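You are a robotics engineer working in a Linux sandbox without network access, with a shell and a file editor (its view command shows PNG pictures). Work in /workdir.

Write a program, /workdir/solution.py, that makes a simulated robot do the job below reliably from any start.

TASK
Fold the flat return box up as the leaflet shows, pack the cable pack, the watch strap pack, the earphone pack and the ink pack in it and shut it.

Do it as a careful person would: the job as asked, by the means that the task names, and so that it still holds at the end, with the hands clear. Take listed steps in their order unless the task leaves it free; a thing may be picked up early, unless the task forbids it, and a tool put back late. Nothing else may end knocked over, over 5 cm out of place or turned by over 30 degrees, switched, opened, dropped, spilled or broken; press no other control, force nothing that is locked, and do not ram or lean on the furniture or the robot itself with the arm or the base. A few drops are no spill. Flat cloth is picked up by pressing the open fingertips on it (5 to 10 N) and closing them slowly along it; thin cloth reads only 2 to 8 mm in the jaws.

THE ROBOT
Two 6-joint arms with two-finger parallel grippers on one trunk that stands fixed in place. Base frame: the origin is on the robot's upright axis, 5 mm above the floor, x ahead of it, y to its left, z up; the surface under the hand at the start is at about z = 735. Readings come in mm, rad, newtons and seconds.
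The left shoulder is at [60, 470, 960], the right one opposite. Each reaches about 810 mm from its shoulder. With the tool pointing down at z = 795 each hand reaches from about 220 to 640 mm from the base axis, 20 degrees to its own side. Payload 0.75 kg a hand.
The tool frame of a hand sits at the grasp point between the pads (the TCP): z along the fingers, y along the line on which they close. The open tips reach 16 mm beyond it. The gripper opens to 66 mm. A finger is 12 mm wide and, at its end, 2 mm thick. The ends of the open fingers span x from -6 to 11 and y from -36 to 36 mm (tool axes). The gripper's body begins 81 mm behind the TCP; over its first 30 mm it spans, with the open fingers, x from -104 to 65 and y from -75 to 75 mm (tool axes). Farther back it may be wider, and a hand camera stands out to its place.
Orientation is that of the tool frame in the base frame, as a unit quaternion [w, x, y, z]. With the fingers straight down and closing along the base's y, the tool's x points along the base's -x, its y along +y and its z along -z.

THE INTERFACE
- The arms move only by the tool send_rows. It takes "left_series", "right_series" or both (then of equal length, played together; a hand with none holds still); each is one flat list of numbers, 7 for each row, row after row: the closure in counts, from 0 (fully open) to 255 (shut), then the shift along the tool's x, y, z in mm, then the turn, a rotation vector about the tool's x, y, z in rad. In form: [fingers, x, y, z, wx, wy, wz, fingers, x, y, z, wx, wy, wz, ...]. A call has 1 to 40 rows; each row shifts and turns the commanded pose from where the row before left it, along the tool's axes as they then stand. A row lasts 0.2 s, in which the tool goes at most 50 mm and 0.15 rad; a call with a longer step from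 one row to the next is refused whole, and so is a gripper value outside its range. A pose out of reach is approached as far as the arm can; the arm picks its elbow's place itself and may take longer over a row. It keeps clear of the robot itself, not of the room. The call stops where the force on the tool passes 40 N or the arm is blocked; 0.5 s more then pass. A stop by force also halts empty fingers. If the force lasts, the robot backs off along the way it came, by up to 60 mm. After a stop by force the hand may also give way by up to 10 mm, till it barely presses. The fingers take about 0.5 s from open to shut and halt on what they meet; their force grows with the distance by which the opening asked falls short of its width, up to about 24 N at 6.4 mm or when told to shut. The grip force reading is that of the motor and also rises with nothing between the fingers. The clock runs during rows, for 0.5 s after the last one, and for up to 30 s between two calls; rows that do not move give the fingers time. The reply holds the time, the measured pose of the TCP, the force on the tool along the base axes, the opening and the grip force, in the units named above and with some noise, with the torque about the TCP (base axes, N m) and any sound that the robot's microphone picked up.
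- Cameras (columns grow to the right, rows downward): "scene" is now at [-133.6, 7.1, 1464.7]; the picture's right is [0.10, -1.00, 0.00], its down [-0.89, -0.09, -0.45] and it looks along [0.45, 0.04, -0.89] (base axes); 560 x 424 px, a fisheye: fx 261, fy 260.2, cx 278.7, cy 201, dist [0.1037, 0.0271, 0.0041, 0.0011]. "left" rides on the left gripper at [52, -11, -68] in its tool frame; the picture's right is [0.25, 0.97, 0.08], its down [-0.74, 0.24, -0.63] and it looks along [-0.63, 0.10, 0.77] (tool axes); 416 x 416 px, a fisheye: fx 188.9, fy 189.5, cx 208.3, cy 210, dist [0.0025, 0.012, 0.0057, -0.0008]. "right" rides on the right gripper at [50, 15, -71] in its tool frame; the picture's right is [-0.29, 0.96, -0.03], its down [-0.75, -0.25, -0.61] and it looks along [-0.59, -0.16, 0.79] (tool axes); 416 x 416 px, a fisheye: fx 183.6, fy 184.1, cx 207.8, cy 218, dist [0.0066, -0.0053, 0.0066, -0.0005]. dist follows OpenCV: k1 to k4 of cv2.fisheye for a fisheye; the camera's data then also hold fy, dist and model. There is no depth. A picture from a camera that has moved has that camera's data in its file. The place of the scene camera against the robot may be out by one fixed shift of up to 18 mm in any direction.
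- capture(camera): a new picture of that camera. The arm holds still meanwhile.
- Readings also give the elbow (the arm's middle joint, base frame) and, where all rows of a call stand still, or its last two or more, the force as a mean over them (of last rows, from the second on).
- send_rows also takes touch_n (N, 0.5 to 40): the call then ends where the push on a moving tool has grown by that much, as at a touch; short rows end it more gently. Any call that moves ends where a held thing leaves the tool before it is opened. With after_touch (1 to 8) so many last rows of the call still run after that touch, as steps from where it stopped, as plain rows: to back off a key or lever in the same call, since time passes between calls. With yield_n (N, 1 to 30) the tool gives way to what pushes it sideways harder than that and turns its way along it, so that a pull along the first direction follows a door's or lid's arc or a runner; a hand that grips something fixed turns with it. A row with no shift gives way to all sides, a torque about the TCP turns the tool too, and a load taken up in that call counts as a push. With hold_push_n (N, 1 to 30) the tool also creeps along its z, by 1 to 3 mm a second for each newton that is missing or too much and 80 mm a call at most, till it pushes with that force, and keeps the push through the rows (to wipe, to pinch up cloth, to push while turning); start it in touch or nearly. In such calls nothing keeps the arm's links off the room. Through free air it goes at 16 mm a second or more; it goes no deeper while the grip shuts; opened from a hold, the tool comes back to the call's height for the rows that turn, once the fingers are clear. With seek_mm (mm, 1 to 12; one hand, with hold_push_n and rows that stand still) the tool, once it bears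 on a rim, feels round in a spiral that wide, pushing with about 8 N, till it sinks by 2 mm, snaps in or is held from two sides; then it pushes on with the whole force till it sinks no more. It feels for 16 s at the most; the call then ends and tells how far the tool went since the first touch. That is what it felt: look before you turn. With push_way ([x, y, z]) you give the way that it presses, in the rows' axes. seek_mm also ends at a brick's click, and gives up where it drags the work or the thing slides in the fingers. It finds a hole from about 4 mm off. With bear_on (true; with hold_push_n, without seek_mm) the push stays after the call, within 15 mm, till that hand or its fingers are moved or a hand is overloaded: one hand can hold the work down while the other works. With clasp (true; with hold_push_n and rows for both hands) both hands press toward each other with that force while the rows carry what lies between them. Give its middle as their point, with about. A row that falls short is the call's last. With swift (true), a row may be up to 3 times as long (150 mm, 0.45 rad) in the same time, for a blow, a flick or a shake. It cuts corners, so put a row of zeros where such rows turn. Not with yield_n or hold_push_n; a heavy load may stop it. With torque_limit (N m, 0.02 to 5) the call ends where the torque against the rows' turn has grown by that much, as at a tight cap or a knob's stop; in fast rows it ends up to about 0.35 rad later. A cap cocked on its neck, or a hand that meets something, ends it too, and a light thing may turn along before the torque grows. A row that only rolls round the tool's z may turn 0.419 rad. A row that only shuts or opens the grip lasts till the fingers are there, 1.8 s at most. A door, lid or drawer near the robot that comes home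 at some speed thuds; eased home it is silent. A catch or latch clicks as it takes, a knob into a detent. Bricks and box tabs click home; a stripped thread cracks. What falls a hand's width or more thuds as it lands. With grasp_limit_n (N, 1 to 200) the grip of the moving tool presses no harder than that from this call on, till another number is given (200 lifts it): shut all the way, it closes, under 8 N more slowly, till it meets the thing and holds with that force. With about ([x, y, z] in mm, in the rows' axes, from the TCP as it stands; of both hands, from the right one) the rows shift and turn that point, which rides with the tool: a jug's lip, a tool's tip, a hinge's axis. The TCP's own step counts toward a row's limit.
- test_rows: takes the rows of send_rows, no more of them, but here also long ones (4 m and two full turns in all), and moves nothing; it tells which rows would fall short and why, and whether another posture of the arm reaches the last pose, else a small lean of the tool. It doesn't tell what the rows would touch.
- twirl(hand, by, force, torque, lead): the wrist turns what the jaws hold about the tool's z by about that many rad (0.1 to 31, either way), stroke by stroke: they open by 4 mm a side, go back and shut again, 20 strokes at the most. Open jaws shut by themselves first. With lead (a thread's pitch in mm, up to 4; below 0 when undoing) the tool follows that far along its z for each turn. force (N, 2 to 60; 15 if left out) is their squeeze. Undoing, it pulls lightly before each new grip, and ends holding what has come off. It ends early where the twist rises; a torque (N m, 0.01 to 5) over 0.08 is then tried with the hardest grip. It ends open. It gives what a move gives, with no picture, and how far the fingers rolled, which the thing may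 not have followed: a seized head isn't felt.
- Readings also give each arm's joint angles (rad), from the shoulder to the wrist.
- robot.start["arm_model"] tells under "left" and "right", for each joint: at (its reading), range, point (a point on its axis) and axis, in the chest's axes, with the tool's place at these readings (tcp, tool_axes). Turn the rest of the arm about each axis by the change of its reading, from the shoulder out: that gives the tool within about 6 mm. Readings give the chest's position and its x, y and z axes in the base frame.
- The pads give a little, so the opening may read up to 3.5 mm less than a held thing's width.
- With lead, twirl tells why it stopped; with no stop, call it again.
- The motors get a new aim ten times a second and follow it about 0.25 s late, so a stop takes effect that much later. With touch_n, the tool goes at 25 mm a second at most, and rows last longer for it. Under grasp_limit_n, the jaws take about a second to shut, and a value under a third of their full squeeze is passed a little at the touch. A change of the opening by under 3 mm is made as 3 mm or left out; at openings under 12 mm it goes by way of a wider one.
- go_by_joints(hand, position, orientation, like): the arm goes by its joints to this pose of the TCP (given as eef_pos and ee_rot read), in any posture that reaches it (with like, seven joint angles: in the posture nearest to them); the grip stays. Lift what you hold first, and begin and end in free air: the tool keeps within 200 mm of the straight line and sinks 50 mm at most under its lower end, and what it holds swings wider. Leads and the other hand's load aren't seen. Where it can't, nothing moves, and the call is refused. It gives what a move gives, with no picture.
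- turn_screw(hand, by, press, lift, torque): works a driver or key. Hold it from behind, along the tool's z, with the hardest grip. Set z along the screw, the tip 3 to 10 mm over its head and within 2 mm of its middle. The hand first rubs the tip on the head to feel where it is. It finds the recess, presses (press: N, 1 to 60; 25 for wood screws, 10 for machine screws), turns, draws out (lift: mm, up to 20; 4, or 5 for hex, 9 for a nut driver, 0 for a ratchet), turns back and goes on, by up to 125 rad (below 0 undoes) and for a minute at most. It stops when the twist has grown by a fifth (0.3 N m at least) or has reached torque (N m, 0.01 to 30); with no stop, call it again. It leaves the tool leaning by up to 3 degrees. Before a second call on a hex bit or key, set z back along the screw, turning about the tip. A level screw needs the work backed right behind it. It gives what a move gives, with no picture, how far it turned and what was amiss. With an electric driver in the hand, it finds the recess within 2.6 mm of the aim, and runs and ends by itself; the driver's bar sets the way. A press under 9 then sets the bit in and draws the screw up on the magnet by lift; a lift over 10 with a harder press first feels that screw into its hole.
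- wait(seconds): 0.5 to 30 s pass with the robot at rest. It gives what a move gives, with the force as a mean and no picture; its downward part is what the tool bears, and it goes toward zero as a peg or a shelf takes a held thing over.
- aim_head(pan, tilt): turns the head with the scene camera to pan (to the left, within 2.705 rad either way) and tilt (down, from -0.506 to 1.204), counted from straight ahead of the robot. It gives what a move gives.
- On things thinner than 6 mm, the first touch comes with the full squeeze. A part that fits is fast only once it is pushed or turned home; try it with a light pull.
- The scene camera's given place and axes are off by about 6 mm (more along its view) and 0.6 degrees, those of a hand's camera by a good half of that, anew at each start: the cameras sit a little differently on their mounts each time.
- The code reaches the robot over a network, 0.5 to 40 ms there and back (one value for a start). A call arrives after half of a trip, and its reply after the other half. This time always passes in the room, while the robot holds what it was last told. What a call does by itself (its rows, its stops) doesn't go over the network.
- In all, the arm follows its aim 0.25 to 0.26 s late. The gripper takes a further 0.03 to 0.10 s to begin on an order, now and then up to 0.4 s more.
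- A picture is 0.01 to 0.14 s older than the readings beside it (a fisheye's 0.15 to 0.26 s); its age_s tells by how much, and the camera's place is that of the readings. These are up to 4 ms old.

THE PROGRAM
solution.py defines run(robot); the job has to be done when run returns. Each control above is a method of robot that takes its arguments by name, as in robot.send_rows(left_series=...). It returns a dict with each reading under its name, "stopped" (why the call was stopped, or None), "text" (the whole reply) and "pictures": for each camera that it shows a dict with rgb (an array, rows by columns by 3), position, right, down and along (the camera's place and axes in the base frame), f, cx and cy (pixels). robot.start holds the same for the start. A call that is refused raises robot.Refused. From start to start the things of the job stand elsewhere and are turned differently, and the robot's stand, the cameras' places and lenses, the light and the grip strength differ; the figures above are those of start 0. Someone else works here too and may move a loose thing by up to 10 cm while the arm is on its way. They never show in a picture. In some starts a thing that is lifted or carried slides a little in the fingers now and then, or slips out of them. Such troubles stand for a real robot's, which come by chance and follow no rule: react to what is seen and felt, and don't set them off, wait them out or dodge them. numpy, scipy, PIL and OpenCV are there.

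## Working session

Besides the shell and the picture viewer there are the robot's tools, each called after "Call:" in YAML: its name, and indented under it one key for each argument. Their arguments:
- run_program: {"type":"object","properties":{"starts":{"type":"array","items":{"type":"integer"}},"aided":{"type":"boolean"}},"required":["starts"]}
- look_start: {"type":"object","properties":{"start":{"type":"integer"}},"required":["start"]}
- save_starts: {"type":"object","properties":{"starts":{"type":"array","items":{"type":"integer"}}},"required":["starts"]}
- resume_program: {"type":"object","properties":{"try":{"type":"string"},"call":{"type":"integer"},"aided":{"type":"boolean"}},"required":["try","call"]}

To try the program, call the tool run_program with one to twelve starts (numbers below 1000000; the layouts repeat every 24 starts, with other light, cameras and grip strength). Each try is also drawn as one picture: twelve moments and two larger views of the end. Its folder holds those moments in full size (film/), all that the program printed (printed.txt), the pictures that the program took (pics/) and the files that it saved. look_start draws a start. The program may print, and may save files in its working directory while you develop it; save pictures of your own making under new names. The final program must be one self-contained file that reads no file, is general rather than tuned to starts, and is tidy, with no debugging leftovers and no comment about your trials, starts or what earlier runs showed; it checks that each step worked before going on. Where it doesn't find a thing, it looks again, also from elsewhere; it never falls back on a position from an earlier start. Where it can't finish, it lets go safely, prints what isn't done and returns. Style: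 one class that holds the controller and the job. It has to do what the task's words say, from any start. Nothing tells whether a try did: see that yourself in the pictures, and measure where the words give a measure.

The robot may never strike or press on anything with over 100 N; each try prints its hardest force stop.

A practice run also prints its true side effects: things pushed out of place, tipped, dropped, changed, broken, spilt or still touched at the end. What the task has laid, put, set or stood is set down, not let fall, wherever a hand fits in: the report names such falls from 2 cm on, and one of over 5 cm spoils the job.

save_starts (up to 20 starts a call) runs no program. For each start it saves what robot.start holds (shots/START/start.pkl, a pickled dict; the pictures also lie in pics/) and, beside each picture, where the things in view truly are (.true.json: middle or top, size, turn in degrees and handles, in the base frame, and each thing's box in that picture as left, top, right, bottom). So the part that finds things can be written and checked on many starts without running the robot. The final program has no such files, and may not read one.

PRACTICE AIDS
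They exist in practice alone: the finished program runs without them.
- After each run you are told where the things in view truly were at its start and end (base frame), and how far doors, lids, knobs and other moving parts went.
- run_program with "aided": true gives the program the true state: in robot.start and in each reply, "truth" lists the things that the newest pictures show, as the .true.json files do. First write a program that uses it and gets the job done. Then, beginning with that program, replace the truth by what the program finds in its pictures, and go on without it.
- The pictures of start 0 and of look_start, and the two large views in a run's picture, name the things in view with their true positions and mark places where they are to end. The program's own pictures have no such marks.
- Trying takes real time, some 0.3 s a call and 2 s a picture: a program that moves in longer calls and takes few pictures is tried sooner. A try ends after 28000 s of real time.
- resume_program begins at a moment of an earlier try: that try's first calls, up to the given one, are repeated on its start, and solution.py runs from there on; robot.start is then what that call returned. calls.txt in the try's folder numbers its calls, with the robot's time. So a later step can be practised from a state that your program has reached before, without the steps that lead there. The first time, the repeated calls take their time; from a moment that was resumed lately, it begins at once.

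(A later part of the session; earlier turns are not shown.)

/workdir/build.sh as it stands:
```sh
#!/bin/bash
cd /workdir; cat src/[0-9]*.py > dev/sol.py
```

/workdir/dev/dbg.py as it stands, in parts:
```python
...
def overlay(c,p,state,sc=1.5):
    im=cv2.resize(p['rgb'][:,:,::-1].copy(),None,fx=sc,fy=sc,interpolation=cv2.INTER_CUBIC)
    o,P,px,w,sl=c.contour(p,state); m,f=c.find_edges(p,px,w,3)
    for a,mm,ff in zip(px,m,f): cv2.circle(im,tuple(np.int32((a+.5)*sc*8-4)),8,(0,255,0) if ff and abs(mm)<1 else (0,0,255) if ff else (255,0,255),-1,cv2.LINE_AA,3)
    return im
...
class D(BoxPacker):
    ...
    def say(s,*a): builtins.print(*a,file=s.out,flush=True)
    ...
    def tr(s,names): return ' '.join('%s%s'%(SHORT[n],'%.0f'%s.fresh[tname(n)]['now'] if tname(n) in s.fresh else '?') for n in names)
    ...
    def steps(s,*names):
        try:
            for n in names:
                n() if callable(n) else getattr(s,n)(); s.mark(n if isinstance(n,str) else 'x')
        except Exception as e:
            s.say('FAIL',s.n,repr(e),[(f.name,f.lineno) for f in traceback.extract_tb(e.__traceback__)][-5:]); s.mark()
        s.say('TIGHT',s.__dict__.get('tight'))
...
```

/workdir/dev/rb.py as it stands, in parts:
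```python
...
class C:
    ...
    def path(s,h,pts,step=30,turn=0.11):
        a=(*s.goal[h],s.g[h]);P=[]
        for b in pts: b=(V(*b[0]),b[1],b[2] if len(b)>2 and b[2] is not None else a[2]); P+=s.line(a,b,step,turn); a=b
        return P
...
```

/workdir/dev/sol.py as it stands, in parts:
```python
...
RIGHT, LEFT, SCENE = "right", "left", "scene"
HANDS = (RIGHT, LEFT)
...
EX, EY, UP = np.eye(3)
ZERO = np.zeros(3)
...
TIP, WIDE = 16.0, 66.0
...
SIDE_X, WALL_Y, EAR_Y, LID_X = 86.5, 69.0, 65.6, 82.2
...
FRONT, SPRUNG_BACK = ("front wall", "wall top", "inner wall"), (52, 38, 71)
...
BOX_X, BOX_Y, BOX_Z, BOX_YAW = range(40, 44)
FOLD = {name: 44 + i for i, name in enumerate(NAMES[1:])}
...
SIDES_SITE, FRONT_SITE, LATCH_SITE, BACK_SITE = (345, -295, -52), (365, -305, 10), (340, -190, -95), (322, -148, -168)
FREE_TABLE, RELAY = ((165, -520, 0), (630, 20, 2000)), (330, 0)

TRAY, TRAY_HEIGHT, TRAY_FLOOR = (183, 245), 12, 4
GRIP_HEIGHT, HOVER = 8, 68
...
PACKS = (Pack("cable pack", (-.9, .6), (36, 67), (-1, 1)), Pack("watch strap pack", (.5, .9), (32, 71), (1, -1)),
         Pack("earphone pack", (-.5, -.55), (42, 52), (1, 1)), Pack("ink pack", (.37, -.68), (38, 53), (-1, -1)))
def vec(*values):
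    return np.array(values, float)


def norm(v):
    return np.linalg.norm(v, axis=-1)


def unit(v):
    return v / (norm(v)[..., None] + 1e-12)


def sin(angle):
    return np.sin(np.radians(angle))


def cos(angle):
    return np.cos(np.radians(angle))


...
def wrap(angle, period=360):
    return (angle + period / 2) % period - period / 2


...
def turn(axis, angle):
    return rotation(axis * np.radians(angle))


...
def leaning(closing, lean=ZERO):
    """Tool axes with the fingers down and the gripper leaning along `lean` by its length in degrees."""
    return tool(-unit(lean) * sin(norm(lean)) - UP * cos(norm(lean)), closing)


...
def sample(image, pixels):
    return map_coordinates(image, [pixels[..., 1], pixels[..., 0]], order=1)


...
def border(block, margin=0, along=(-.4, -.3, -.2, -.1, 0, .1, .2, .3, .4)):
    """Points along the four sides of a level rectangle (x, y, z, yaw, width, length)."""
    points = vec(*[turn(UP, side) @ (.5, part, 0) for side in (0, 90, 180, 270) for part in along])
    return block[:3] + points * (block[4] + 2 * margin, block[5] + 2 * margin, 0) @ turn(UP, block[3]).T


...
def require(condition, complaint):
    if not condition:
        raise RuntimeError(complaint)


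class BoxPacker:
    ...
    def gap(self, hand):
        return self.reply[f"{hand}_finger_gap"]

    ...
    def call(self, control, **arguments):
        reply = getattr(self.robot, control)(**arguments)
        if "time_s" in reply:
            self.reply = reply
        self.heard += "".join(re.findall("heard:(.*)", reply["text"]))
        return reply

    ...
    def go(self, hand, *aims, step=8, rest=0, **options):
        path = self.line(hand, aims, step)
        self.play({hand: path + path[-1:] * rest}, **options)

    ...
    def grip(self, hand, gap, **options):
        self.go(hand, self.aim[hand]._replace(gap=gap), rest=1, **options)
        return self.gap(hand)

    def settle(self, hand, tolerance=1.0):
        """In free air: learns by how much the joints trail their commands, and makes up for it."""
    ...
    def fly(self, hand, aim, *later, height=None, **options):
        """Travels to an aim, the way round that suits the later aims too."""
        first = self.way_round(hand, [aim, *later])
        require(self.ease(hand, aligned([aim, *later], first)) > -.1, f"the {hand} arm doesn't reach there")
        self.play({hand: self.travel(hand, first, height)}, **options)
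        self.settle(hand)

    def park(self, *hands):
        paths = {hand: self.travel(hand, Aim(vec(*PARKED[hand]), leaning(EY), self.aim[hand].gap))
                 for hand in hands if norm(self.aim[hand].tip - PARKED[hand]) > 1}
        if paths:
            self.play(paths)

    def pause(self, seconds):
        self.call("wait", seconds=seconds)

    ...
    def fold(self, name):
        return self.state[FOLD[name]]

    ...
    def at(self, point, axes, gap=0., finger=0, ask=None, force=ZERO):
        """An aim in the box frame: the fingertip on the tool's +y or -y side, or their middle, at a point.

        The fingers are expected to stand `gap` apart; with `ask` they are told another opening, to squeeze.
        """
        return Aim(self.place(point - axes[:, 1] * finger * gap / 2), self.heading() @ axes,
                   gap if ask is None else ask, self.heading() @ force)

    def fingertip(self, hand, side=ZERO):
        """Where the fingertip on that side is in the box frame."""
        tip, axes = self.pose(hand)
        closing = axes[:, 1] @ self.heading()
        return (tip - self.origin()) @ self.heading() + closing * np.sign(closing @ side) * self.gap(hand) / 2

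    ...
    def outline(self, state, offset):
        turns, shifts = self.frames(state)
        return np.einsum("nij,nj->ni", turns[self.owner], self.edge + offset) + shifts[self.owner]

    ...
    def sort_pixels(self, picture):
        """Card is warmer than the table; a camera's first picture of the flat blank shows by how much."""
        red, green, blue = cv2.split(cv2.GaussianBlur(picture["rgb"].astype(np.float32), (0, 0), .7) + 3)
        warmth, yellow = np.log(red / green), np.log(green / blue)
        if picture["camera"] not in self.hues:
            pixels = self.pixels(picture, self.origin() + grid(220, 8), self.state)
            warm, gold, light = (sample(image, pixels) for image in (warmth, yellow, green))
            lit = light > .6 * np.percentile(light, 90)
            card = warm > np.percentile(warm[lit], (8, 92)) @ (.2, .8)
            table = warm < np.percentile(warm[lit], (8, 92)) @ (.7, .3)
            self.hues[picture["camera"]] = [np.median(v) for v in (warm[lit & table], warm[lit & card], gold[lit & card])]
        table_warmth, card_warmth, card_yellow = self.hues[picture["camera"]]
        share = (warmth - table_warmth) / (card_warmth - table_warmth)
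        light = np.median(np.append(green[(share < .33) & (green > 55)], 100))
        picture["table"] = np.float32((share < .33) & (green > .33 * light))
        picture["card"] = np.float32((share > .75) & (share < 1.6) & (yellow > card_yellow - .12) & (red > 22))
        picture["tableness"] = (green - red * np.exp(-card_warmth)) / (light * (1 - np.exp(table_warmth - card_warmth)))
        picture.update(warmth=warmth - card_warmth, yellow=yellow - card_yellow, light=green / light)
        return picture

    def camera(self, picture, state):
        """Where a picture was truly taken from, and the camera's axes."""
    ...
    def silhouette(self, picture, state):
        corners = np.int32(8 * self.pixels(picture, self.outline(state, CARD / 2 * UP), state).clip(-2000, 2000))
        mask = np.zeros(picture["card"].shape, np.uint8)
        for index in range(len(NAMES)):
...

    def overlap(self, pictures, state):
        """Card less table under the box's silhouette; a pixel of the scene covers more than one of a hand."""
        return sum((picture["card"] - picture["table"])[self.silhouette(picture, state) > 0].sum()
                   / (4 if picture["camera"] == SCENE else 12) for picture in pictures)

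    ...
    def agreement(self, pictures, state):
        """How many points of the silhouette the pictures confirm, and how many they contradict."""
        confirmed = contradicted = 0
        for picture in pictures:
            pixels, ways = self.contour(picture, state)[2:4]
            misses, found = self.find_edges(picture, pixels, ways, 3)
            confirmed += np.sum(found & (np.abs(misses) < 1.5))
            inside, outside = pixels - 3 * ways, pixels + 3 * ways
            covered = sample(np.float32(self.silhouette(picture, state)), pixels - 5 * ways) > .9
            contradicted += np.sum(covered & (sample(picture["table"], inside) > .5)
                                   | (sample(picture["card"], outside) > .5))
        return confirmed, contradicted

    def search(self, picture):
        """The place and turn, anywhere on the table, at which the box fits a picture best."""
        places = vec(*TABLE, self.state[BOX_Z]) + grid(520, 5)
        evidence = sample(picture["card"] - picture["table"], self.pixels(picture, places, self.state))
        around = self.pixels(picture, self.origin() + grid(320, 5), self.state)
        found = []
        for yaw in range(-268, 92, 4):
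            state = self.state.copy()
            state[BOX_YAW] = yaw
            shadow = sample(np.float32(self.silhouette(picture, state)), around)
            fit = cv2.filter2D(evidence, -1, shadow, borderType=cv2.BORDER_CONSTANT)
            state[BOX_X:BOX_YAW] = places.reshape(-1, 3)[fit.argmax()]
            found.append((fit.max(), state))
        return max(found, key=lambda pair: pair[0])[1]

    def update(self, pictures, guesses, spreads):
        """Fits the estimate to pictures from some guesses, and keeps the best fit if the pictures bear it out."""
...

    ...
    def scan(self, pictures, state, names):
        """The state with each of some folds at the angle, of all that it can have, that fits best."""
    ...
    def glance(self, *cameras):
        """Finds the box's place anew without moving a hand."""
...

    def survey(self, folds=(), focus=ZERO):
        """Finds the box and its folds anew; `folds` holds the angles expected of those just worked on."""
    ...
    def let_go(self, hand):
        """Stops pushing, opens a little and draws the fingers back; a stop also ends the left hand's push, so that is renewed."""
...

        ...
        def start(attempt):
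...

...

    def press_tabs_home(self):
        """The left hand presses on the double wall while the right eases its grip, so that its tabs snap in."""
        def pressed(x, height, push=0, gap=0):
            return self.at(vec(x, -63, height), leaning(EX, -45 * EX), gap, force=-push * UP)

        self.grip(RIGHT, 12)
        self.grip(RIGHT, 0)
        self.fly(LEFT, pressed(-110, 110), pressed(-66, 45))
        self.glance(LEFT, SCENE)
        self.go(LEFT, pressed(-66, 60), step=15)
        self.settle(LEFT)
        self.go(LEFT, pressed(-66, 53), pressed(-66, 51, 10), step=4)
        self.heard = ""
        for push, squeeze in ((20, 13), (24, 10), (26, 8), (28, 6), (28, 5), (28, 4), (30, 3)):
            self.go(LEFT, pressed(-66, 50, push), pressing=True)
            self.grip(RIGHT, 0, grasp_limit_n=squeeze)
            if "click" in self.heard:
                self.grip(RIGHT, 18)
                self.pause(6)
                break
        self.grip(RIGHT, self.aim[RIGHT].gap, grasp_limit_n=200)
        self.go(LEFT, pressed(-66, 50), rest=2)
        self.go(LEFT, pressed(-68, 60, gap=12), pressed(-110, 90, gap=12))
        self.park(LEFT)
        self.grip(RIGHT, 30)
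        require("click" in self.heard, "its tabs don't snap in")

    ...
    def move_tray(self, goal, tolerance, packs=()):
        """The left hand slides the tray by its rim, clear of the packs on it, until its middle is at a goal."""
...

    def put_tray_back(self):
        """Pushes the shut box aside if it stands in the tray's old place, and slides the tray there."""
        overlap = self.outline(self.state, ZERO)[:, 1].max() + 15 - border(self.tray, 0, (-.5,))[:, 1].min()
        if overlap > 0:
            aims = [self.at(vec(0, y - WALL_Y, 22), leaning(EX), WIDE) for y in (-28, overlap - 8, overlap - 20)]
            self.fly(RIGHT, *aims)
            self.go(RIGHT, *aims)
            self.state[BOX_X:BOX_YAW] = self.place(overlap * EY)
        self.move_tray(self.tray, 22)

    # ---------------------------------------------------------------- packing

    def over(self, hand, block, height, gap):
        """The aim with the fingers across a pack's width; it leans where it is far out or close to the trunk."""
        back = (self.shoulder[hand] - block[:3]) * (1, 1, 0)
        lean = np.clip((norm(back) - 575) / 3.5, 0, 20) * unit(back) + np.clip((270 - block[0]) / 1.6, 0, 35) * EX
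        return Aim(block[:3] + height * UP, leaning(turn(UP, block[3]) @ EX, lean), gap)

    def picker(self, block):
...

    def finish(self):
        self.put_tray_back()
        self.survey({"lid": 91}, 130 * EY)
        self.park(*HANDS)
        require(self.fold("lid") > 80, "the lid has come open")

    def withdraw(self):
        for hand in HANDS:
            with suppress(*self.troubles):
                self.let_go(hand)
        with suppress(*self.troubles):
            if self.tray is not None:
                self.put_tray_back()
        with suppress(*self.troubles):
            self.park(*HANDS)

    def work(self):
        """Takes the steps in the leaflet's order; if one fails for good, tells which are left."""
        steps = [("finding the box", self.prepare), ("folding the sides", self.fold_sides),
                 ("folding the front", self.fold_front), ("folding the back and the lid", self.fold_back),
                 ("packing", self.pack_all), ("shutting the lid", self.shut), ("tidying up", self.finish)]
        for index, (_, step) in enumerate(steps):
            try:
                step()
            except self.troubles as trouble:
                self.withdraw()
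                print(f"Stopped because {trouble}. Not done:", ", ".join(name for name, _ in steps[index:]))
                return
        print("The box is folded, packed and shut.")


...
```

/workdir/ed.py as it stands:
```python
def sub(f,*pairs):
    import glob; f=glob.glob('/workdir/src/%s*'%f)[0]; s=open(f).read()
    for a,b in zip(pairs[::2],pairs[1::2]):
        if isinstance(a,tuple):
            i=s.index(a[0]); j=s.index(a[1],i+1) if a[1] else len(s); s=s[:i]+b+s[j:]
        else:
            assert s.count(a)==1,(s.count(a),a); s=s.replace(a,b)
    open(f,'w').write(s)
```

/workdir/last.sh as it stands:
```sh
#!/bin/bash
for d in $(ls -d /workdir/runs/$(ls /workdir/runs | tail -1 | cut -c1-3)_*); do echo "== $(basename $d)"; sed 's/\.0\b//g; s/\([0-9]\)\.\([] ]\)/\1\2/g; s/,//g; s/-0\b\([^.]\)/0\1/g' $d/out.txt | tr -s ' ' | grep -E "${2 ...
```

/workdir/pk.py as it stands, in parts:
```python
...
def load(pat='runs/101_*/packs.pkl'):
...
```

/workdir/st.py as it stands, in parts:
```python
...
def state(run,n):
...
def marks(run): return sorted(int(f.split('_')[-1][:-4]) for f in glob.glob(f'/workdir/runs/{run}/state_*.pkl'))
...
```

```bash
cd /workdir && cat > dev/lat.py <<'E'
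from dbg import *
class E(D):
    def latch(self,stages):
        def pressed(x, height, push=0, gap=0):
            return self.at(vec(x, -63, height), leaning(EX, -45 * EX), gap, force=-push * UP)
        def log(t): self.say(self.n,t,'t%.1f'%self.reply['time_s'],'g',self.gap(RIGHT),round(self.reply['right_finger_force']),'FL',round(self.reply['left_contact_force'][2]),self.fingertip(LEFT),self.tr(FRONT))
        self.go(LEFT, pressed(-66, 60), step=15)
        self.settle(LEFT)
        self.go(LEFT, pressed(-66, 53), pressed(-66, 51, 10), step=4)
        self.heard = ""
        for push, ask in stages:
            self.go(LEFT, pressed(-66, 50, push), pressing=True)
            self.grip(RIGHT, ask); log((push,ask))
            self.pause(1); log('w')
            if "click" in self.heard:
                self.grip(RIGHT, 18)
                self.pause(6); log('done')
                break
E
cat > solution.py <<'E'
import sys; sys.path.insert(0,'/workdir/dev')
from lat import *
def run(robot):
    c=E(robot,('126_start42',227))
    c.steps(lambda:c.latch([(20,3.6),(25,7),(28,7),(28,10.3)]))
E
```

```text
(no output)
```

Call:
resume_program:
  try: "126_start42"
  call: 227
  aided: true

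```text
start 42: the program ran to its end; ended at 523 s after 16 calls; force stops 0; side effects: goods tray was pushed out of place; flat box front is still touched; flat box roll is still touched; flat box inner is still touched; picture: runs/132_start42/film.png
truly, at the start (base frame, mm): flat return box middle [416.0, -359.0, 740.0], turned -138.0 degrees; cable pack middle [310.0, 57.0, 751.0], turned 139.0 degrees; flat return box inside top [417.0, -360.0, 741.0], turned -138.0 degrees; watch strap pack middle [291.0, -25.0, 751.0], turned -150.0 degrees; earphone pack middle [404.0, -61.0, 751.0], turned 86.0 degrees; ink pack middle [414.0, 27.0, 752.0], turned 113.0 degrees; goods tray middle [357.0, 3.0, 744.0], turned 77.0 degrees; flat return box front wall middle [355.0, -290.0, 740.0], turned to -0.0 degrees (shut 90.0, open 0.0); flat return box wall top middle [337.0, -271.0, 740.0], turned to -0.0 degrees (shut 90.0, open 0.0); flat return box right front ear middle [272.0, -361.0, 740.0], turned to -0.0 degrees (shut 90.0, open 0.0); flat return box right side middle [334.0, -431.0, 740.0], turned to 0.0 degrees (shut 90.0, open 0.0); flat return box inner wall middle [320.0, -252.0, 740.0], turned to 0.0 degrees (shut 90.0, open 0.0); flat return box left front ear middle [434.0, -216.0, 740.0], turned to -0.0 degrees (shut 90.0, open 0.0); flat return box back wall middle [477.0, -427.0, 740.0], turned to -0.0 degrees (shut 90.0, open 0.0); flat return box left side middle [497.0, -286.0, 740.0], turned to 0.0 degrees (shut 90.0, open 0.0); flat return box right back ear middle [395.0, -499.0, 740.0], turned to 0.0 degrees (shut 90.0, open 0.0)
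truly, at the end (base frame, mm): flat return box middle [340.0, -215.0, 740.0], turned -95.0 degrees; cable pack middle [281.0, 217.0, 751.0], turned 139.0 degrees; flat return box inside top [342.0, -215.0, 741.0], turned -95.0 degrees; watch strap pack middle [262.0, 136.0, 751.0], turned -151.0 degrees; earphone pack middle [374.0, 99.0, 751.0], turned 85.0 degrees; ink pack middle [385.0, 187.0, 752.0], turned 113.0 degrees; flat return box inner wall middle [279.0, -210.0, 765.0], turned to 104.4 degrees (shut 90.0, open 0.0); flat return box front wall middle [271.0, -210.0, 762.0], turned to 89.5 degrees (shut 90.0, open 0.0); flat return box wall top middle [274.0, -210.0, 786.0], turned to 70.9 degrees (shut 90.0, open 0.0); flat return box left side middle [347.0, -128.0, 762.0], turned to 88.3 degrees (shut 90.0, open 0.0); flat return box right side middle [333.0, -302.0, 762.0], turned to 88.3 degrees (shut 90.0, open 0.0); flat return box back wall middle [432.0, -223.0, 740.0], turned to -0.2 degrees (shut 90.0, open 0.0); flat return box right back ear middle [423.0, -314.0, 762.0], turned to -11.6 degrees (shut 90.0, open 0.0); flat return box lid middle [518.0, -229.0, 740.0], turned to 0.1 degrees (shut 90.0, open 0.0); flat return box left lid wing middle [529.0, -131.0, 740.0], turned to 0.2 degrees (shut 90.0, open 0.0); flat return box right lid wing middle [513.0, -328.0, 740.0], turned to 0.1 degrees (shut 90.0, open 0.0)
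truly, parts that move: flat return box front wall turns from 90 (shut) to 0 (open) degrees: -0 at the start, -0 to 90.6 on the way, 89.5 at the end; flat return box wall top turns from 90 (shut) to 0 (open) degrees: -0 at the start, -0 to 70.9 on the way, 70.9 at the end; flat return box right front ear turns from 90 (shut) to 0 (open) degrees: -0 at the start, -0 to -0 on the way, -0 at the end; flat return box right side turns from 90 (shut) to 0 (open) degrees: 0 at the start, 0 to 88.4 on the way, 88.3 at the end; flat return box inner wall turns from 90 (shut) to 0 (open) degrees: 0 at the start, 0 to 120.6 on the way, 104.4 at the end; flat return box left front ear turns from 90 (shut) to 0 (open) degrees: -0 at the start, -0 to -0 on the way, -0 at the end; flat return box back wall turns from 90 (shut) to 0 (open) degrees: -0 at the start, -0.6 to -0 on the way, -0.2 at the end; flat return box left side turns from 90 (shut) to 0 (open) degrees: 0 at the start, 0 to 88.3 on the way, 88.3 at the end
```

```bash
cd /workdir && ./last.sh 70 | cut -c1-170
```

```text
== 132_start42
233 (20 3.6) t511 g 8 21 FL 20 [-67.4 -64.1 50 ] fw91 wt60 iw120
234 w t512.5 g 8 21 FL 21 [-67.5 -64.1 49.9] fw91 wt60 iw119
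236 (25 7) t514.2 g 8 21 FL 32 [-67.7 -64.2 50.1] fw90 wt61 iw119
237 w t515.7 g 8 21 FL 30 [-67.7 -64.1 50.1] fw90 wt61 iw118
239 (28 7) t517.4 g 8 21 FL 30 [-67.8 -64.2 50.2] fw90 wt61 iw118
240 w t518.9 g 8 20 FL 30 [-67.8 -64.2 50.2] fw90 wt62 iw118
242 (28 10.3) t521.1 g 11.9 4 FL 26 [-68 -64.6 49.4] fw90 wt71 iw104
243 w t522.6 g 11.9 4 FL 26 [-68 -64.6 49.4] fw90 wt71 iw104
MARK 243 x 522
TIGHT None
```

```bash
cd /workdir && grep -E '^(21[3-9]|22[0-9]|23[0-5])\b' runs/126_start42/calls.txt | cut -c1-130; echo; grep -E '^(219|220|23[0-3])\b' runs/130_start42/calls.txt | cut -c1-130; cat > solution.py <<'E'
import sys; sys.path.insert(0,'/workdir/dev')
from lat import *
def run(robot):
    c=E(robot,('126_start42',227))
    def log(t): c.say(c.n,t,'t%.1f'%c.reply['time_s'],'g',c.gap(RIGHT),c.reply['right_finger_force'],c.tr(FRONT))
    def g(ask,n=2,**k):
        c.call('send_rows',right_series=[255*(1-ask/66),0,0,0,0,0,0]*n,**k); log((ask,n,k))
    log('start')
    g(0,2,grasp_limit_n=13); g(0,10,grasp_limit_n=13); g(0,10,grasp_limit_n=6); g(0,2,grasp_limit_n=200); g(0,2,grasp_limit_n=13);g(2,2,grasp_limit_n=13);g(0,2,grasp_limit_n=13)
    g(4.9,2,grasp_limit_n=200); g(0,2,grasp_limit_n=8)
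    for i in range(4):
        g(12,2,grasp_limit_n=200); g(0,2); c.pause(2); log('w'); g(0,2,grasp_limit_n=13); g(0,2,grasp_limit_n=6)
    for lim in (13,8,6,4):
        g(12,2); g(0,2,grasp_limit_n=lim); g(0,5)
E
```

```text
213 471.3 s send_rows
214 477.1 s send_rows
215 481.1 s send_rows
216 482.1 s send_rows
217 485.4 s send_rows
218 486.5 s send_rows
219 491.9 s send_rows
220 497.2 s send_rows
221 498.7 s send_rows
222 499.6 s send_rows
223 502.9 s send_rows
224 503.7 s send_rows
225 504.4 s send_rows
226 504.4 s capture
227 504.5 s capture
228 506.9 s send_rows
229 507.6 s send_rows
230 508.4 s send_rows
231 509.7 s send_rows
232 510.6 s send_rows
233 511.6 s send_rows
234 512.4 s send_rows
235 513.3 s send_rows

219 495.6 s send_rows
220 496.8 s send_rows
230 507.6 s send_rows
231 508.5 s send_rows
232 509.3 s send_rows
233 510.2 s send_rows
```

Call:
resume_program:
  try: "126_start42"
  call: 227
  aided: true

```text
start 42: the program ran to its end; ended at 556 s after 41 calls; force stops 0; side effects: goods tray was pushed out of place; flat box front is still touched; flat box inner is still touched; picture: runs/133_start42/film.png
truly, at the start (base frame, mm): flat return box middle [416.0, -359.0, 740.0], turned -138.0 degrees; cable pack middle [310.0, 57.0, 751.0], turned 139.0 degrees; flat return box inside top [417.0, -360.0, 741.0], turned -138.0 degrees; watch strap pack middle [291.0, -25.0, 751.0], turned -150.0 degrees; earphone pack middle [404.0, -61.0, 751.0], turned 86.0 degrees; ink pack middle [414.0, 27.0, 752.0], turned 113.0 degrees; goods tray middle [357.0, 3.0, 744.0], turned 77.0 degrees; flat return box front wall middle [355.0, -290.0, 740.0], turned to -0.0 degrees (shut 90.0, open 0.0); flat return box wall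 top middle [337.0, -271.0, 740.0], turned to -0.0 degrees (shut 90.0, open 0.0); flat return box right front ear middle [272.0, -361.0, 740.0], turned to -0.0 degrees (shut 90.0, open 0.0); flat return box right side middle [334.0, -431.0, 740.0], turned to 0.0 degrees (shut 90.0, open 0.0); flat return box inner wall middle [320.0, -252.0, 740.0], turned to 0.0 degrees (shut 90.0, open 0.0); flat return box left front ear middle [434.0, -216.0, 740.0], turned to -0.0 degrees (shut 90.0, open 0.0); flat return box back wall middle [477.0, -427.0, 740.0], turned to -0.0 degrees (shut 90.0, open 0.0); flat return box left side middle [497.0, -286.0, 740.0], turned to 0.0 degrees (shut 90.0, open 0.0); flat return box right back ear middle [395.0, -499.0, 740.0], turned to 0.0 degrees (shut 90.0, open 0.0)
truly, at the end (base frame, mm): flat return box middle [340.0, -216.0, 740.0], turned -95.0 degrees; cable pack middle [281.0, 217.0, 751.0], turned 139.0 degrees; flat return box inside top [341.0, -216.0, 741.0], turned -95.0 degrees; watch strap pack middle [262.0, 136.0, 751.0], turned -151.0 degrees; earphone pack middle [374.0, 99.0, 751.0], turned 85.0 degrees; ink pack middle [385.0, 187.0, 752.0], turned 113.0 degrees; flat return box inner wall middle [279.0, -211.0, 766.0], turned to 120.8 degrees (shut 90.0, open 0.0); flat return box front wall middle [271.0, -210.0, 762.0], turned to 90.5 degrees (shut 90.0, open 0.0); flat return box wall top middle [274.0, -210.0, 787.0], turned to 54.3 degrees (shut 90.0, open 0.0); flat return box right side middle [333.0, -303.0, 762.0], turned to 88.4 degrees (shut 90.0, open 0.0); flat return box left side middle [347.0, -129.0, 762.0], turned to 88.3 degrees (shut 90.0, open 0.0); flat return box back wall middle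 [431.0, -223.0, 740.0], turned to -0.2 degrees (shut 90.0, open 0.0); flat return box right back ear middle [423.0, -315.0, 762.0], turned to -11.6 degrees (shut 90.0, open 0.0); flat return box lid middle [517.0, -230.0, 740.0], turned to 0.1 degrees (shut 90.0, open 0.0); goods tray middle [328.0, 164.0, 744.0], turned 77.0 degrees; flat return box right lid wing middle [512.0, -329.0, 740.0], turned to 0.1 degrees (shut 90.0, open 0.0)
truly, parts that move: flat return box front wall turns from 90 (shut) to 0 (open) degrees: -0 at the start, -0 to 90.6 on the way, 90.5 at the end; flat return box wall top turns from 90 (shut) to 0 (open) degrees: -0 at the start, -0 to 59.1 on the way, 54.3 at the end; flat return box right front ear turns from 90 (shut) to 0 (open) degrees: -0 at the start, -0 to -0 on the way, -0 at the end; flat return box right side turns from 90 (shut) to 0 (open) degrees: 0 at the start, 0 to 88.4 on the way, 88.4 at the end; flat return box inner wall turns from 90 (shut) to 0 (open) degrees: 0 at the start, 0 to 122.1 on the way, 120.8 at the end; flat return box left front ear turns from 90 (shut) to 0 (open) degrees: -0 at the start, -0 to -0 on the way, -0 at the end; flat return box back wall turns from 90 (shut) to 0 (open) degrees: -0 at the start, -0.9 to -0 on the way, -0.2 at the end; flat return box left side turns from 90 (shut) to 0 (open) degrees: 0 at the start, 0 to 88.4 on the way, 88.3 at the end
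```

```bash
cd /workdir && ./last.sh 70 | sed "s/'grasp_limit_n': //" | cut -c1-170
```

```text
== 133_start42
227 start t504.5 g 8 21.2 fw91 wt59 iw121
228 (0 2 {13}) t505.4 g 8 20.3 fw91 wt59 iw120
229 (0 10 {13}) t507.9 g 8 21 fw91 wt59 iw120
230 (0 10 {6}) t510.5 g 8 20.8 fw91 wt59 iw120
231 (0 2 {200}) t511.4 g 8 20.8 fw91 wt59 iw120
232 (0 2 {13}) t512.3 g 8 21 fw91 wt59 iw120
233 (2 2 {13}) t513.3 g 8 20.2 fw91 wt59 iw120
234 (0 2 {13}) t514.2 g 8 20.5 fw91 wt59 iw120
235 (4.9 2 {200}) t515.1 g 8 21.3 fw91 wt59 iw120
236 (0 2 {8}) t516 g 8 20.4 fw91 wt59 iw120
237 (12 2 {200}) t517.5 g 11.2 3.5 fw90 wt55 iw120
238 (0 2 {}) t518.6 g 8 28.2 fw91 wt58 iw121
239 w t521.1 g 8 28.3 fw91 wt58 iw121
240 (0 2 {13}) t522.1 g 8.4 14.3 fw91 wt59 iw121
241 (0 2 {6}) t523 g 8.8 6.4 fw91 wt59 iw120
242 (12 2 {200}) t523.9 g 12.9 2.8 fw90 wt52 iw121
243 (0 2 {}) t525 g 8 25.7 fw91 wt58 iw122
244 w t527.6 g 8 25.9 fw91 wt58 iw121
245 (0 2 {13}) t528.5 g 8.4 15 fw91 wt59 iw121
246 (0 2 {6}) t529.4 g 8.8 7 fw91 wt59 iw120
247 (12 2 {200}) t530.4 g 12.9 2.2 fw90 wt52 iw121
248 (0 2 {}) t531.5 g 8 24.7 fw91 wt57 iw122
249 w t534 g 8 25.4 fw91 wt58 iw121
250 (0 2 {13}) t534.9 g 8.4 15.1 fw91 wt59 iw121
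251 (0 2 {6}) t535.9 g 8.8 7.3 fw91 wt59 iw120
252 (12 2 {200}) t536.8 g 12.9 3 fw90 wt51 iw121
253 (0 2 {}) t537.9 g 8 28.1 fw91 wt57 iw122
254 w t540.4 g 8 27.8 fw91 wt58 iw121
255 (0 2 {13}) t541.4 g 8.4 15 fw91 wt59 iw121
256 (0 2 {6}) t542.3 g 8.8 6.9 fw91 wt59 iw120
257 (12 2 {}) t543.2 g 12.9 2.6 fw90 wt52 iw121
258 (0 2 {13}) t544.5 g 8.4 16.1 fw91 wt57 iw122
259 (0 5 {}) t546.1 g 8.4 16.1 fw91 wt59 iw121
260 (12 2 {}) t547 g 11.5 3.2 fw90 wt54 iw121
261 (0 2 {8}) t548.1 g 9.8 7.2 fw91 wt56 iw121
262 (0 5 {}) t549.7 g 9.4 6.2 fw91 wt57 iw120
263 (12 2 {}) t550.6 g 11.2 3.5 fw90 wt54 iw121
264 (0 2 {6}) t551.5 g 11.2 4.1 fw90 wt54 iw121
265 (0 5 {}) t553.1 g 11.2 3.9 fw90 wt54 iw121
266 (12 2 {}) t554 g 11.2 4.3 fw90 wt54 iw121
267 (0 2 {4}) t554.9 g 11.2 4.1 fw90 wt54 iw121
268 (0 5 {}) t556.4 g 11.2 3.9 fw90 wt54 iw121
```

```bash
cd /workdir && for d in runs/*/; do [ -f $d/out.txt ] && grep -ohE ' g 0\.0 [0-9]+ ' $d/out.txt | awk -v d=$(basename $d | cut -d_ -f2) '{print d,$3}'; done | sort | uniq -c | sort -k2,2 -k1,1nr | awk '{if($2!=l)printf "\n%s:",$2; l=$2; if($1>1)printf " %s(%s)",$3,$1}' | head -30
```

```text
start10: 23(3)
start20: 26(40) 25(12) 27(3) 12(2)
start25:
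start33: 25(42) 26(10) 24(4) 21(3)
start40: 15(3)
start42: 22(19)
```

```bash
cd /workdir && cat st.py; grep -l "u%04d\|/u0\|u\*" t*.py; cat > t22.py <<'E'
import json,glob,numpy as np
for s in range(24):
    f=glob.glob(f'shots/{s}/pics/*scene.true.json')
    if not f: continue
    T=json.load(open(f[0])); T=T if isinstance(T,list) else T.get('things',T)
    T={t['name']:t for t in T}
    t=T.get('goods tray'); b=T.get('flat return box')
    if not t: print(s,'none'); continue
    a=np.radians(t['yaw']); w,l=t['size'][:2]
    print(s,np.round(t['centre'][:2]),round(t['yaw']),'ymin',round(t['centre'][1]-abs(w/2*np.sin(a))-abs(l/2*np.cos(a))),'box',b and np.round(b['centre'][:2]),end=' | ' if s%2==0 else '\n')
E
python t22.py
```

```text
import sys,glob,pickle; sys.path.insert(0,'/workdir/dev')
from dbg import *
def state(run,n):
    c=BoxPacker.__new__(BoxPacker); c.__dict__.update(pickle.load(open(f'/workdir/runs/{run}/state_{n}.pkl','rb'))); return c
def marks(run): return sorted(int(f.split('_')[-1][:-4]) for f in glob.glob(f'/workdir/runs/{run}/state_*.pkl'))
import json
def pic(c,f,cam):
    d=json.load(open(f[:-4]+'.json')); d['rgb']=cv2.imread(f)[:,:,::-1].copy(); d.setdefault('f',d.get('fx'))
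    c.call=lambda *a,**k:{'pictures':{cam:d}}; c.park=lambda *a:0
def scenes(run): return sorted(glob.glob(f'/workdir/runs/{run}/pics/*scene.png'),key=lambda f:int(f.split('/')[-1].split('_')[0]))
0 [362. 147.] -86 ymin 46 box [ 328. -184.] | 1 [422.  88.] 82 ymin -16 box [ 343. -191.]
2 [404.  31.] 125 ymin -114 box [ 451. -268.] | 3 [391. 103.] 88 ymin 12 box [ 336. -150.]
4 none
5 [455.  83.] -77 ymin -36 box [ 483. -253.]
6 [408.  93.] -82 ymin -14 box [ 459. -269.] | 7 [484.  44.] 95 ymin -53 box [ 479. -287.]
8 [383. 143.] 118 ymin 16 box [ 325. -179.] | 9 none
10 [339.  31.] -66 ymin -98 box [ 336. -281.] | 11 none
12 [335. 132.] -81 ymin 29 box [ 344. -212.] | 13 [369.  62.] -86 ymin -41 box [ 371. -246.]
14 [390. 128.] -104 ymin 8 box [ 364. -229.] | 15 none
16 [378. 179.] -94 ymin 75 box [ 325. -155.] | 17 none
18 [357.   3.] 77 ymin -117 box [ 415. -359.] | 19 [403. 197.] 167 ymin 52 box [ 441. -174.]
20 none
21 [417.  41.] -89 ymin -58 box [ 418. -274.]
22 [368.  -8.] -90 ymin -98 box [ 407. -302.] | 23 [419.  83.] -91 ymin -8 box [ 487. -244.]
```

```bash
cd /workdir && cat > e1.py <<'E'
from ed import sub
sub(0,'''FREE_TABLE, RELAY = ((165, -520, 0), (630, 20, 2000)), (330, 0)
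''','''FREE_TABLE, RELAY = ((165, -520, 0), (630, 20, 2000)), (330, 0)
SURE_TABLE = 270  # the table's near edge lies short of this x
''')
sub(2,'''        picture.update(warmth=warmth - card_warmth, yellow=yellow - card_yellow, light=green / light)
        return picture
''','''        picture["evidence"] = picture["card"] * self.over_table(picture) - picture["table"]
        picture.update(warmth=warmth - card_warmth, yellow=yellow - card_yellow, light=green / light)
        return picture

    def over_table(self, picture):
        """The pixels that can't show the floor in front of the table, which may look like card."""
        place, axes = self.camera(picture, self.state)
        rows, columns = np.indices(picture["card"].shape)
        angles = np.dstack([columns - picture["cx"], rows - picture["cy"]]) / picture["f"]
        rays = np.dstack([unit(angles) * np.sin(norm(angles))[..., None], np.cos(norm(angles))]) @ axes.T
        return rays @ np.cross(vec(SURE_TABLE, 0, self.state[BOX_Z]) - place, EY) > 0
''','''        return sum((picture["card"] - picture["table"])[self.silhouette(picture, state) > 0].sum()
                   / (4 if picture["camera"] == SCENE else 12) for picture in pictures)''',
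'''        return sum(picture["evidence"][self.silhouette(picture, state) > 0].sum() / (4 if picture["camera"] == SCENE else 12)
                   for picture in pictures)''',
'''            inside, outside = pixels - 3 * ways, pixels + 3 * ways
''','''            inside, outside = (sample(picture["evidence"], pixels + out * ways) for out in (-3, 3))
''','''            contradicted += np.sum(covered & (sample(picture["table"], inside) > .5)
                                   | (sample(picture["card"], outside) > .5))''','''            contradicted += np.sum(covered & (inside < -.5) | (outside > .5))''',
'''sample(picture["card"] - picture["table"], self''','''sample(picture["evidence"], self''')
sub(3,('''        self.grip(RIGHT, 12)
        self.grip(RIGHT, 0)
        self.fly(LEFT''','''        self.glance(LEFT, SCENE)'''),'''        self.fly(LEFT, pressed(-110, 110), pressed(-66, 45))
        self.lighten_grip()
''','''((20, 13), (24, 10), (26, 8), (28, 6), (28, 5), (28, 4), (30, 3))''','''((22, 10), (25, 8), (26, 6), (27, 5), (28, 4), (28, 3))''',
'''    def press_tabs_home(self):''','''    def lighten_grip(self):
        """Eases the right hand's grip; jaws that keep their full squeeze take hold anew."""
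        for _ in range(5):
            self.grip(RIGHT, 0, grasp_limit_n=12)
            if self.reply["right_finger_force"] < 17.5:
                return
            self.grip(RIGHT, self.gap(RIGHT) + 4, grasp_limit_n=200)
            self.go(RIGHT, self.aim[RIGHT]._replace(gap=0), rest=5)

    def press_tabs_home(self):''')
sub(4,('''    def put_tray_back(self):''','''    # ---------------------------------------------------------------- packing'''),'''    def tray_clearance(self):
        """By how much the box is clear of the place where the tray stood."""
        return border(self.tray, 0, (-.5,))[:, 1].min() - self.outline(self.state, ZERO)[:, 1].max()

    def push_box_away(self):
        """The open fingers steer the shut box away from the table's edge and from the tray's old place."""
        def pushing(angle, ahead):
            swing = turn(UP, angle)
            return self.at(pivot + swing @ (vec(0, ahead - WALL_Y - 8, 22) - pivot), swing @ leaning(EX), WIDE)

        pivot, bend = -220 * EX, np.clip(wrap(-123 - self.state[BOX_YAW]), 0, 60)
        straight = 50 - min(40, bend)
        aims = [pushing(0, -20), *(pushing(angle, 0) for angle in np.linspace(0, bend, 10)), pushing(bend, straight)]
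        self.fly(RIGHT, *aims)
        self.go(RIGHT, *aims, pushing(bend, straight - 15))
        self.state[BOX_X:BOX_YAW] = self.place(pivot + turn(UP, bend) @ (straight * EY - pivot))
        self.state[BOX_YAW] += bend

''')
sub(5,('''    def finish(self):''','''    def work(self):'''),'''    def finish(self):
        for _ in range(3):
            self.push_box_away()
            self.survey({"lid": 91})
            if self.outline(self.state, ZERO)[:, 0].min() > SURE_TABLE and self.tray_clearance() > 10:
                break
        self.move_tray(self.tray, 22)
        require(self.fold("lid") > 80, "the lid has come open")

    def withdraw(self):
        for hand in HANDS:
            with suppress(*self.troubles):
                self.let_go(hand)
        with suppress(*self.troubles):
            if self.tray is not None and self.tray_clearance() > 0:
                self.move_tray(self.tray, 22, PACKS)
        with suppress(*self.troubles):
            self.park(*HANDS)

''')
E
python e1.py && ./build.sh && grep -E 'MARK' runs/126_start39/out.txt | tr '\n' ';'; cat > t23.py <<'E'
from st import *
import sys
run=sys.argv[1]; ns=[int(x) for x in sys.argv[2:]]
c=state(run,marks(run)[0])
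for n in ns:
    (st,doubt,g,spreads),pics,T,hues,*_=pickle.load(open(f'runs/{run}/u{n:04d}.pkl','rb'))
    c.state,c.doubt,c.hues=st,doubt,hues
    P=[c.sort_pixels(p) for p in pics]
    ok=c.update(P,list(g),spreads)
    print(n,ok,c.agreement(P,c.state),[round(float(c.over_table(p).mean()),2) for p in P],c.state[40:44].round(),T.get('flat return box',{}).get('centre'))
E
grep BAD runs/126_start39/out.txt | tr '\n' ';'; python t23.py 126_start39 $(grep BAD runs/126_start39/out.txt | awk '{print $2}')
```

```text
MARK 52 prepare 91;MARK 132 fold_sides 298;MARK 248 fold_front 540;MARK 360 fold_back 838;MARK 518 pack_all 1100;MARK 553 shut 1177;MARK 573 finish 1214;  BAD 147 survey 94/35;  BAD 149 survey 137/132;  BAD 151 survey 103/35;  BAD 153 survey 152/60;  BAD 346 survey 65/47;  BAD 571 survey 20/0;147 True (np.int64(94), np.int64(12)) [0.64] [ 365. -307.  731.    9.] [359.0, -306.0, 733.0]
149 False (np.int64(234), np.int64(22)) [0.64, 0.55] [ 364. -306.  731.    9.] [359.0, -306.0, 733.0]
151 True (np.int64(103), np.int64(13)) [0.6] [ 365. -306.  732.    9.] [359.0, -306.0, 733.0]
153 True (np.int64(152), np.int64(25)) [0.6, 0.55] [ 337. -195.  731. -170.] [359.0, -306.0, 733.0]
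346 True (np.int64(65), np.int64(7)) [0.54] [ 313. -153.  731. -172.] [308.0, -149.0, 733.0]
571 False (np.int64(6), np.int64(3)) [0.57] [ 317. -204.  731. -174.] None
```

```bash
cd /workdir && cat > t24.py <<'E'
from st import *
import sys
run=sys.argv[1]; ns=[int(x) for x in sys.argv[2:]]
c=state(run,marks(run)[0]); ims=[]
for n in ns:
    (st,doubt,g,spreads),pics,T,hues,*_=pickle.load(open(f'runs/{run}/u{n:04d}.pkl','rb'))
    c.state,c.doubt,c.hues=st,doubt,hues
    p=c.sort_pixels(pics[-1]); c.update([p],[st],spreads)
    e=cv2.resize(np.uint8(127+127*p['evidence']),None,fx=1.,fy=1.)
    ims.append(np.vstack([overlay(c,p,c.state,1.)[:416],np.dstack([e]*3)[:416]]))
    if p['camera']==SCENE: print(c.search(p)[40:44])
cv2.imwrite('v/a.png',np.hstack(ims))
E
python t24.py 126_start39 147 149 571
```

```text
[ 365.  -305.   731.5    8. ]
```

View /workdir/v/a.png

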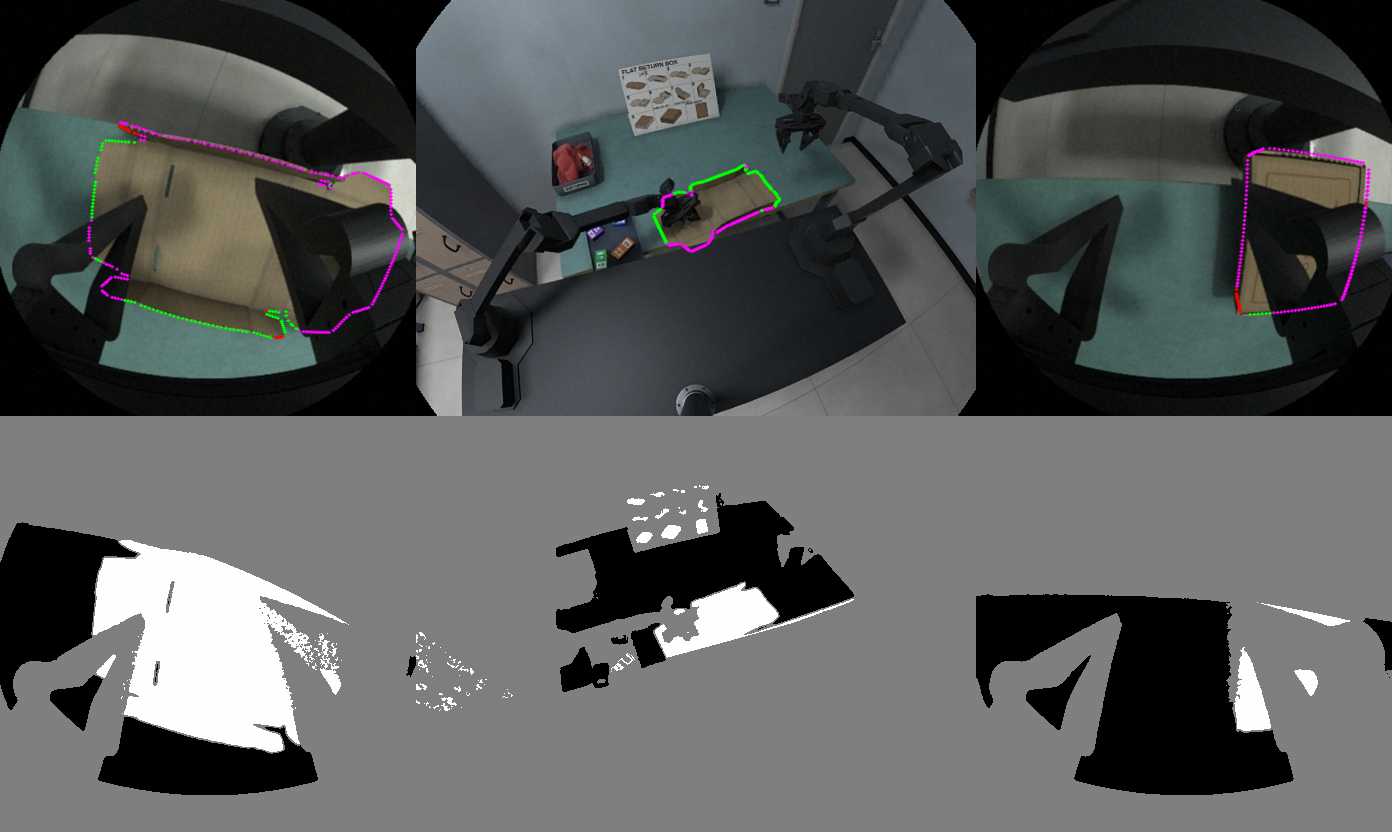

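```bash
cd /workdir && cat > e1.py <<'E'
from ed import sub
sub(0,'SURE_TABLE = 270','SURE_TABLE = 285')
sub(2,'''            if self.update(pictures, [self.scan(pictures, self.search(pictures[1]), FOLD if attempt else folds)], spreads):
''','''            guesses = [self.scan(pictures, guess, FOLD if attempt else folds) for guess in (self.state, self.search(pictures[1]))]
            if self.update(pictures, guesses, spreads):
''')
E
python e1.py && ./build.sh; cat > solution.py <<'E'
import sys; sys.path.insert(0,'/workdir/dev')
from dbg import *
def run(robot):
    if robot.start['time_s']>1000:
        c=D(robot,('126_start39',553)); c.verbose=['push_box_away']; c.watch=['lid']
        c.steps('finish')
    else:
        c=D(robot,('126_start42',227)); c.verbose=['press_tabs_home']; c.watch=FRONT
        c.steps('press_tabs_home')
E
```

```text
(no output)
```

Call:
resume_program:
  try: "126_start42"
  call: 227
  aided: true

```text
start 42: the program ran to its end; ended at 541 s after 27 calls; force stops 0; side effects: goods tray was pushed out of place; the hand isn't clear of flat box; picture: runs/134_start42/film.png
truly, at the start (base frame, mm): flat return box middle [416.0, -359.0, 740.0], turned -138.0 degrees; cable pack middle [310.0, 57.0, 751.0], turned 139.0 degrees; flat return box inside top [417.0, -360.0, 741.0], turned -138.0 degrees; watch strap pack middle [291.0, -25.0, 751.0], turned -150.0 degrees; earphone pack middle [404.0, -61.0, 751.0], turned 86.0 degrees; ink pack middle [414.0, 27.0, 752.0], turned 113.0 degrees; goods tray middle [357.0, 3.0, 744.0], turned 77.0 degrees; flat return box front wall middle [355.0, -290.0, 740.0], turned to -0.0 degrees (shut 90.0, open 0.0); flat return box wall top middle [337.0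, -271.0, 740.0], turned to -0.0 degrees (shut 90.0, open 0.0); flat return box right front ear middle [272.0, -361.0, 740.0], turned to -0.0 degrees (shut 90.0, open 0.0); flat return box right side middle [334.0, -431.0, 740.0], turned to 0.0 degrees (shut 90.0, open 0.0); flat return box inner wall middle [320.0, -252.0, 740.0], turned to 0.0 degrees (shut 90.0, open 0.0); flat return box left front ear middle [434.0, -216.0, 740.0], turned to -0.0 degrees (shut 90.0, open 0.0); flat return box back wall middle [477.0, -427.0, 740.0], turned to -0.0 degrees (shut 90.0, open 0.0); flat return box left side middle [497.0, -286.0, 740.0], turned to 0.0 degrees (shut 90.0, open 0.0); flat return box right back ear middle [395.0, -499.0, 740.0], turned to 0.0 degrees (shut 90.0, open 0.0)
truly, at the end (base frame, mm): flat return box middle [342.0, -211.0, 740.0], turned -94.0 degrees; cable pack middle [281.0, 217.0, 751.0], turned 139.0 degrees; flat return box inside top [344.0, -211.0, 741.0], turned -94.0 degrees; watch strap pack middle [262.0, 136.0, 751.0], turned -151.0 degrees; earphone pack middle [374.0, 99.0, 751.0], turned 85.0 degrees; ink pack middle [385.0, 187.0, 752.0], turned 113.0 degrees; flat return box inner wall middle [280.0, -206.0, 763.0], turned to 95.2 degrees (shut 90.0, open 0.0); flat return box front wall middle [273.0, -206.0, 762.0], turned to 89.4 degrees (shut 90.0, open 0.0); flat return box wall top middle [276.0, -206.0, 785.0], turned to 83.8 degrees (shut 90.0, open 0.0); flat return box right side middle [336.0, -297.0, 762.0], turned to 88.9 degrees (shut 90.0, open 0.0); flat return box left side middle [348.0, -124.0, 762.0], turned to 88.9 degrees (shut 90.0, open 0.0); flat return box back wall middle [433.0, -217.0, 740.0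], turned to -0.0 degrees (shut 90.0, open 0.0); flat return box right back ear middle [426.0, -309.0, 762.0], turned to -11.6 degrees (shut 90.0, open 0.0); flat return box lid middle [520.0, -224.0, 740.0], turned to 0.0 degrees (shut 90.0, open 0.0); goods tray middle [328.0, 164.0, 744.0], turned 77.0 degrees; flat return box right lid wing middle [515.0, -322.0, 740.0], turned to 0.2 degrees (shut 90.0, open 0.0)
truly, parts that move: flat return box front wall turns from 90 (shut) to 0 (open) degrees: -0 at the start, -0 to 90.6 on the way, 89.4 at the end; flat return box wall top turns from 90 (shut) to 0 (open) degrees: -0 at the start, -0 to 84.5 on the way, 83.8 at the end; flat return box right front ear turns from 90 (shut) to 0 (open) degrees: -0 at the start, -0 to -0 on the way, -0 at the end; flat return box right side turns from 90 (shut) to 0 (open) degrees: 0 at the start, 0 to 88.9 on the way, 88.9 at the end; flat return box inner wall turns from 90 (shut) to 0 (open) degrees: 0 at the start, 0 to 121 on the way, 95.2 at the end; flat return box left front ear turns from 90 (shut) to 0 (open) degrees: -0 at the start, -0 to -0 on the way, -0 at the end; flat return box back wall turns from 90 (shut) to 0 (open) degrees: -0 at the start, -0.7 to 0.1 on the way, -0 at the end; flat return box left side turns from 90 (shut) to 0 (open) degrees: 0 at the start, 0 to 88.9 on the way, 88.9 at the end
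```

```bash
cd /workdir && ./last.sh 70 ' r |>>|FAIL|MARK'| cut -c1-170
```

```text
== 134_start42
 230 send r [ 9.4 -61.1 12.5] e [3 2 1] g 8 21 F [ 1 -1 1] fw91 wt59 iw120
 231 send r [ 8.9 -60.8 12.5] e [3 3 1] g 11.2 3 F [ 1 0 0] fw90 wt54 iw121
 232 send r [ 8.5 -59.9 12.5] e [2 4 1] g 8 22 F [0 0 -1] fw91 wt58 iw121
 233 send r [ 9.5 -61.2 12.4] e [3 2 1] g 8.4 12 F [ 2 -1 1] fw91 wt59 iw120
 241 send r [ 9.7 -63.7 12.4] e [3 2 1] g 8.4 12 F [0 -1 1] fw90 wt61 iw118
 243 send r [ 9 -63.6 12.6] e [2 2 1] g 8.8 9 F [ 0 0 0] fw90 wt69 iw111
 245 send r [ 8.5 -63.7 12.6] e [2 2 1] g 9.1 6 F [-1 -2 -2] fw90 wt76 iw104
 >> 246 send heard: click click
 247 send r [ 8 -63.7 12.6] e [1 2 1] g 9.1 6 F [-1 -2 0] fw90 wt80 iw100
 248 send r [ 8.7 -63.3 12.5] e [2 2 1] g 18.2 0 F [ 2 -1 1] fw90 wt82 iw98
 250 send r [ 8.7 -63.3 12.5] e [2 2 1] g 18.2 0 F [ 2 -1 1] fw89 wt84 iw96
 254 send r [ 8.5 -63.3 12.6] e [2 2 1] g 30.1 0 F [ 1 0 0] fw89 wt84 iw95
MARK 254 press_tabs_home 541
```

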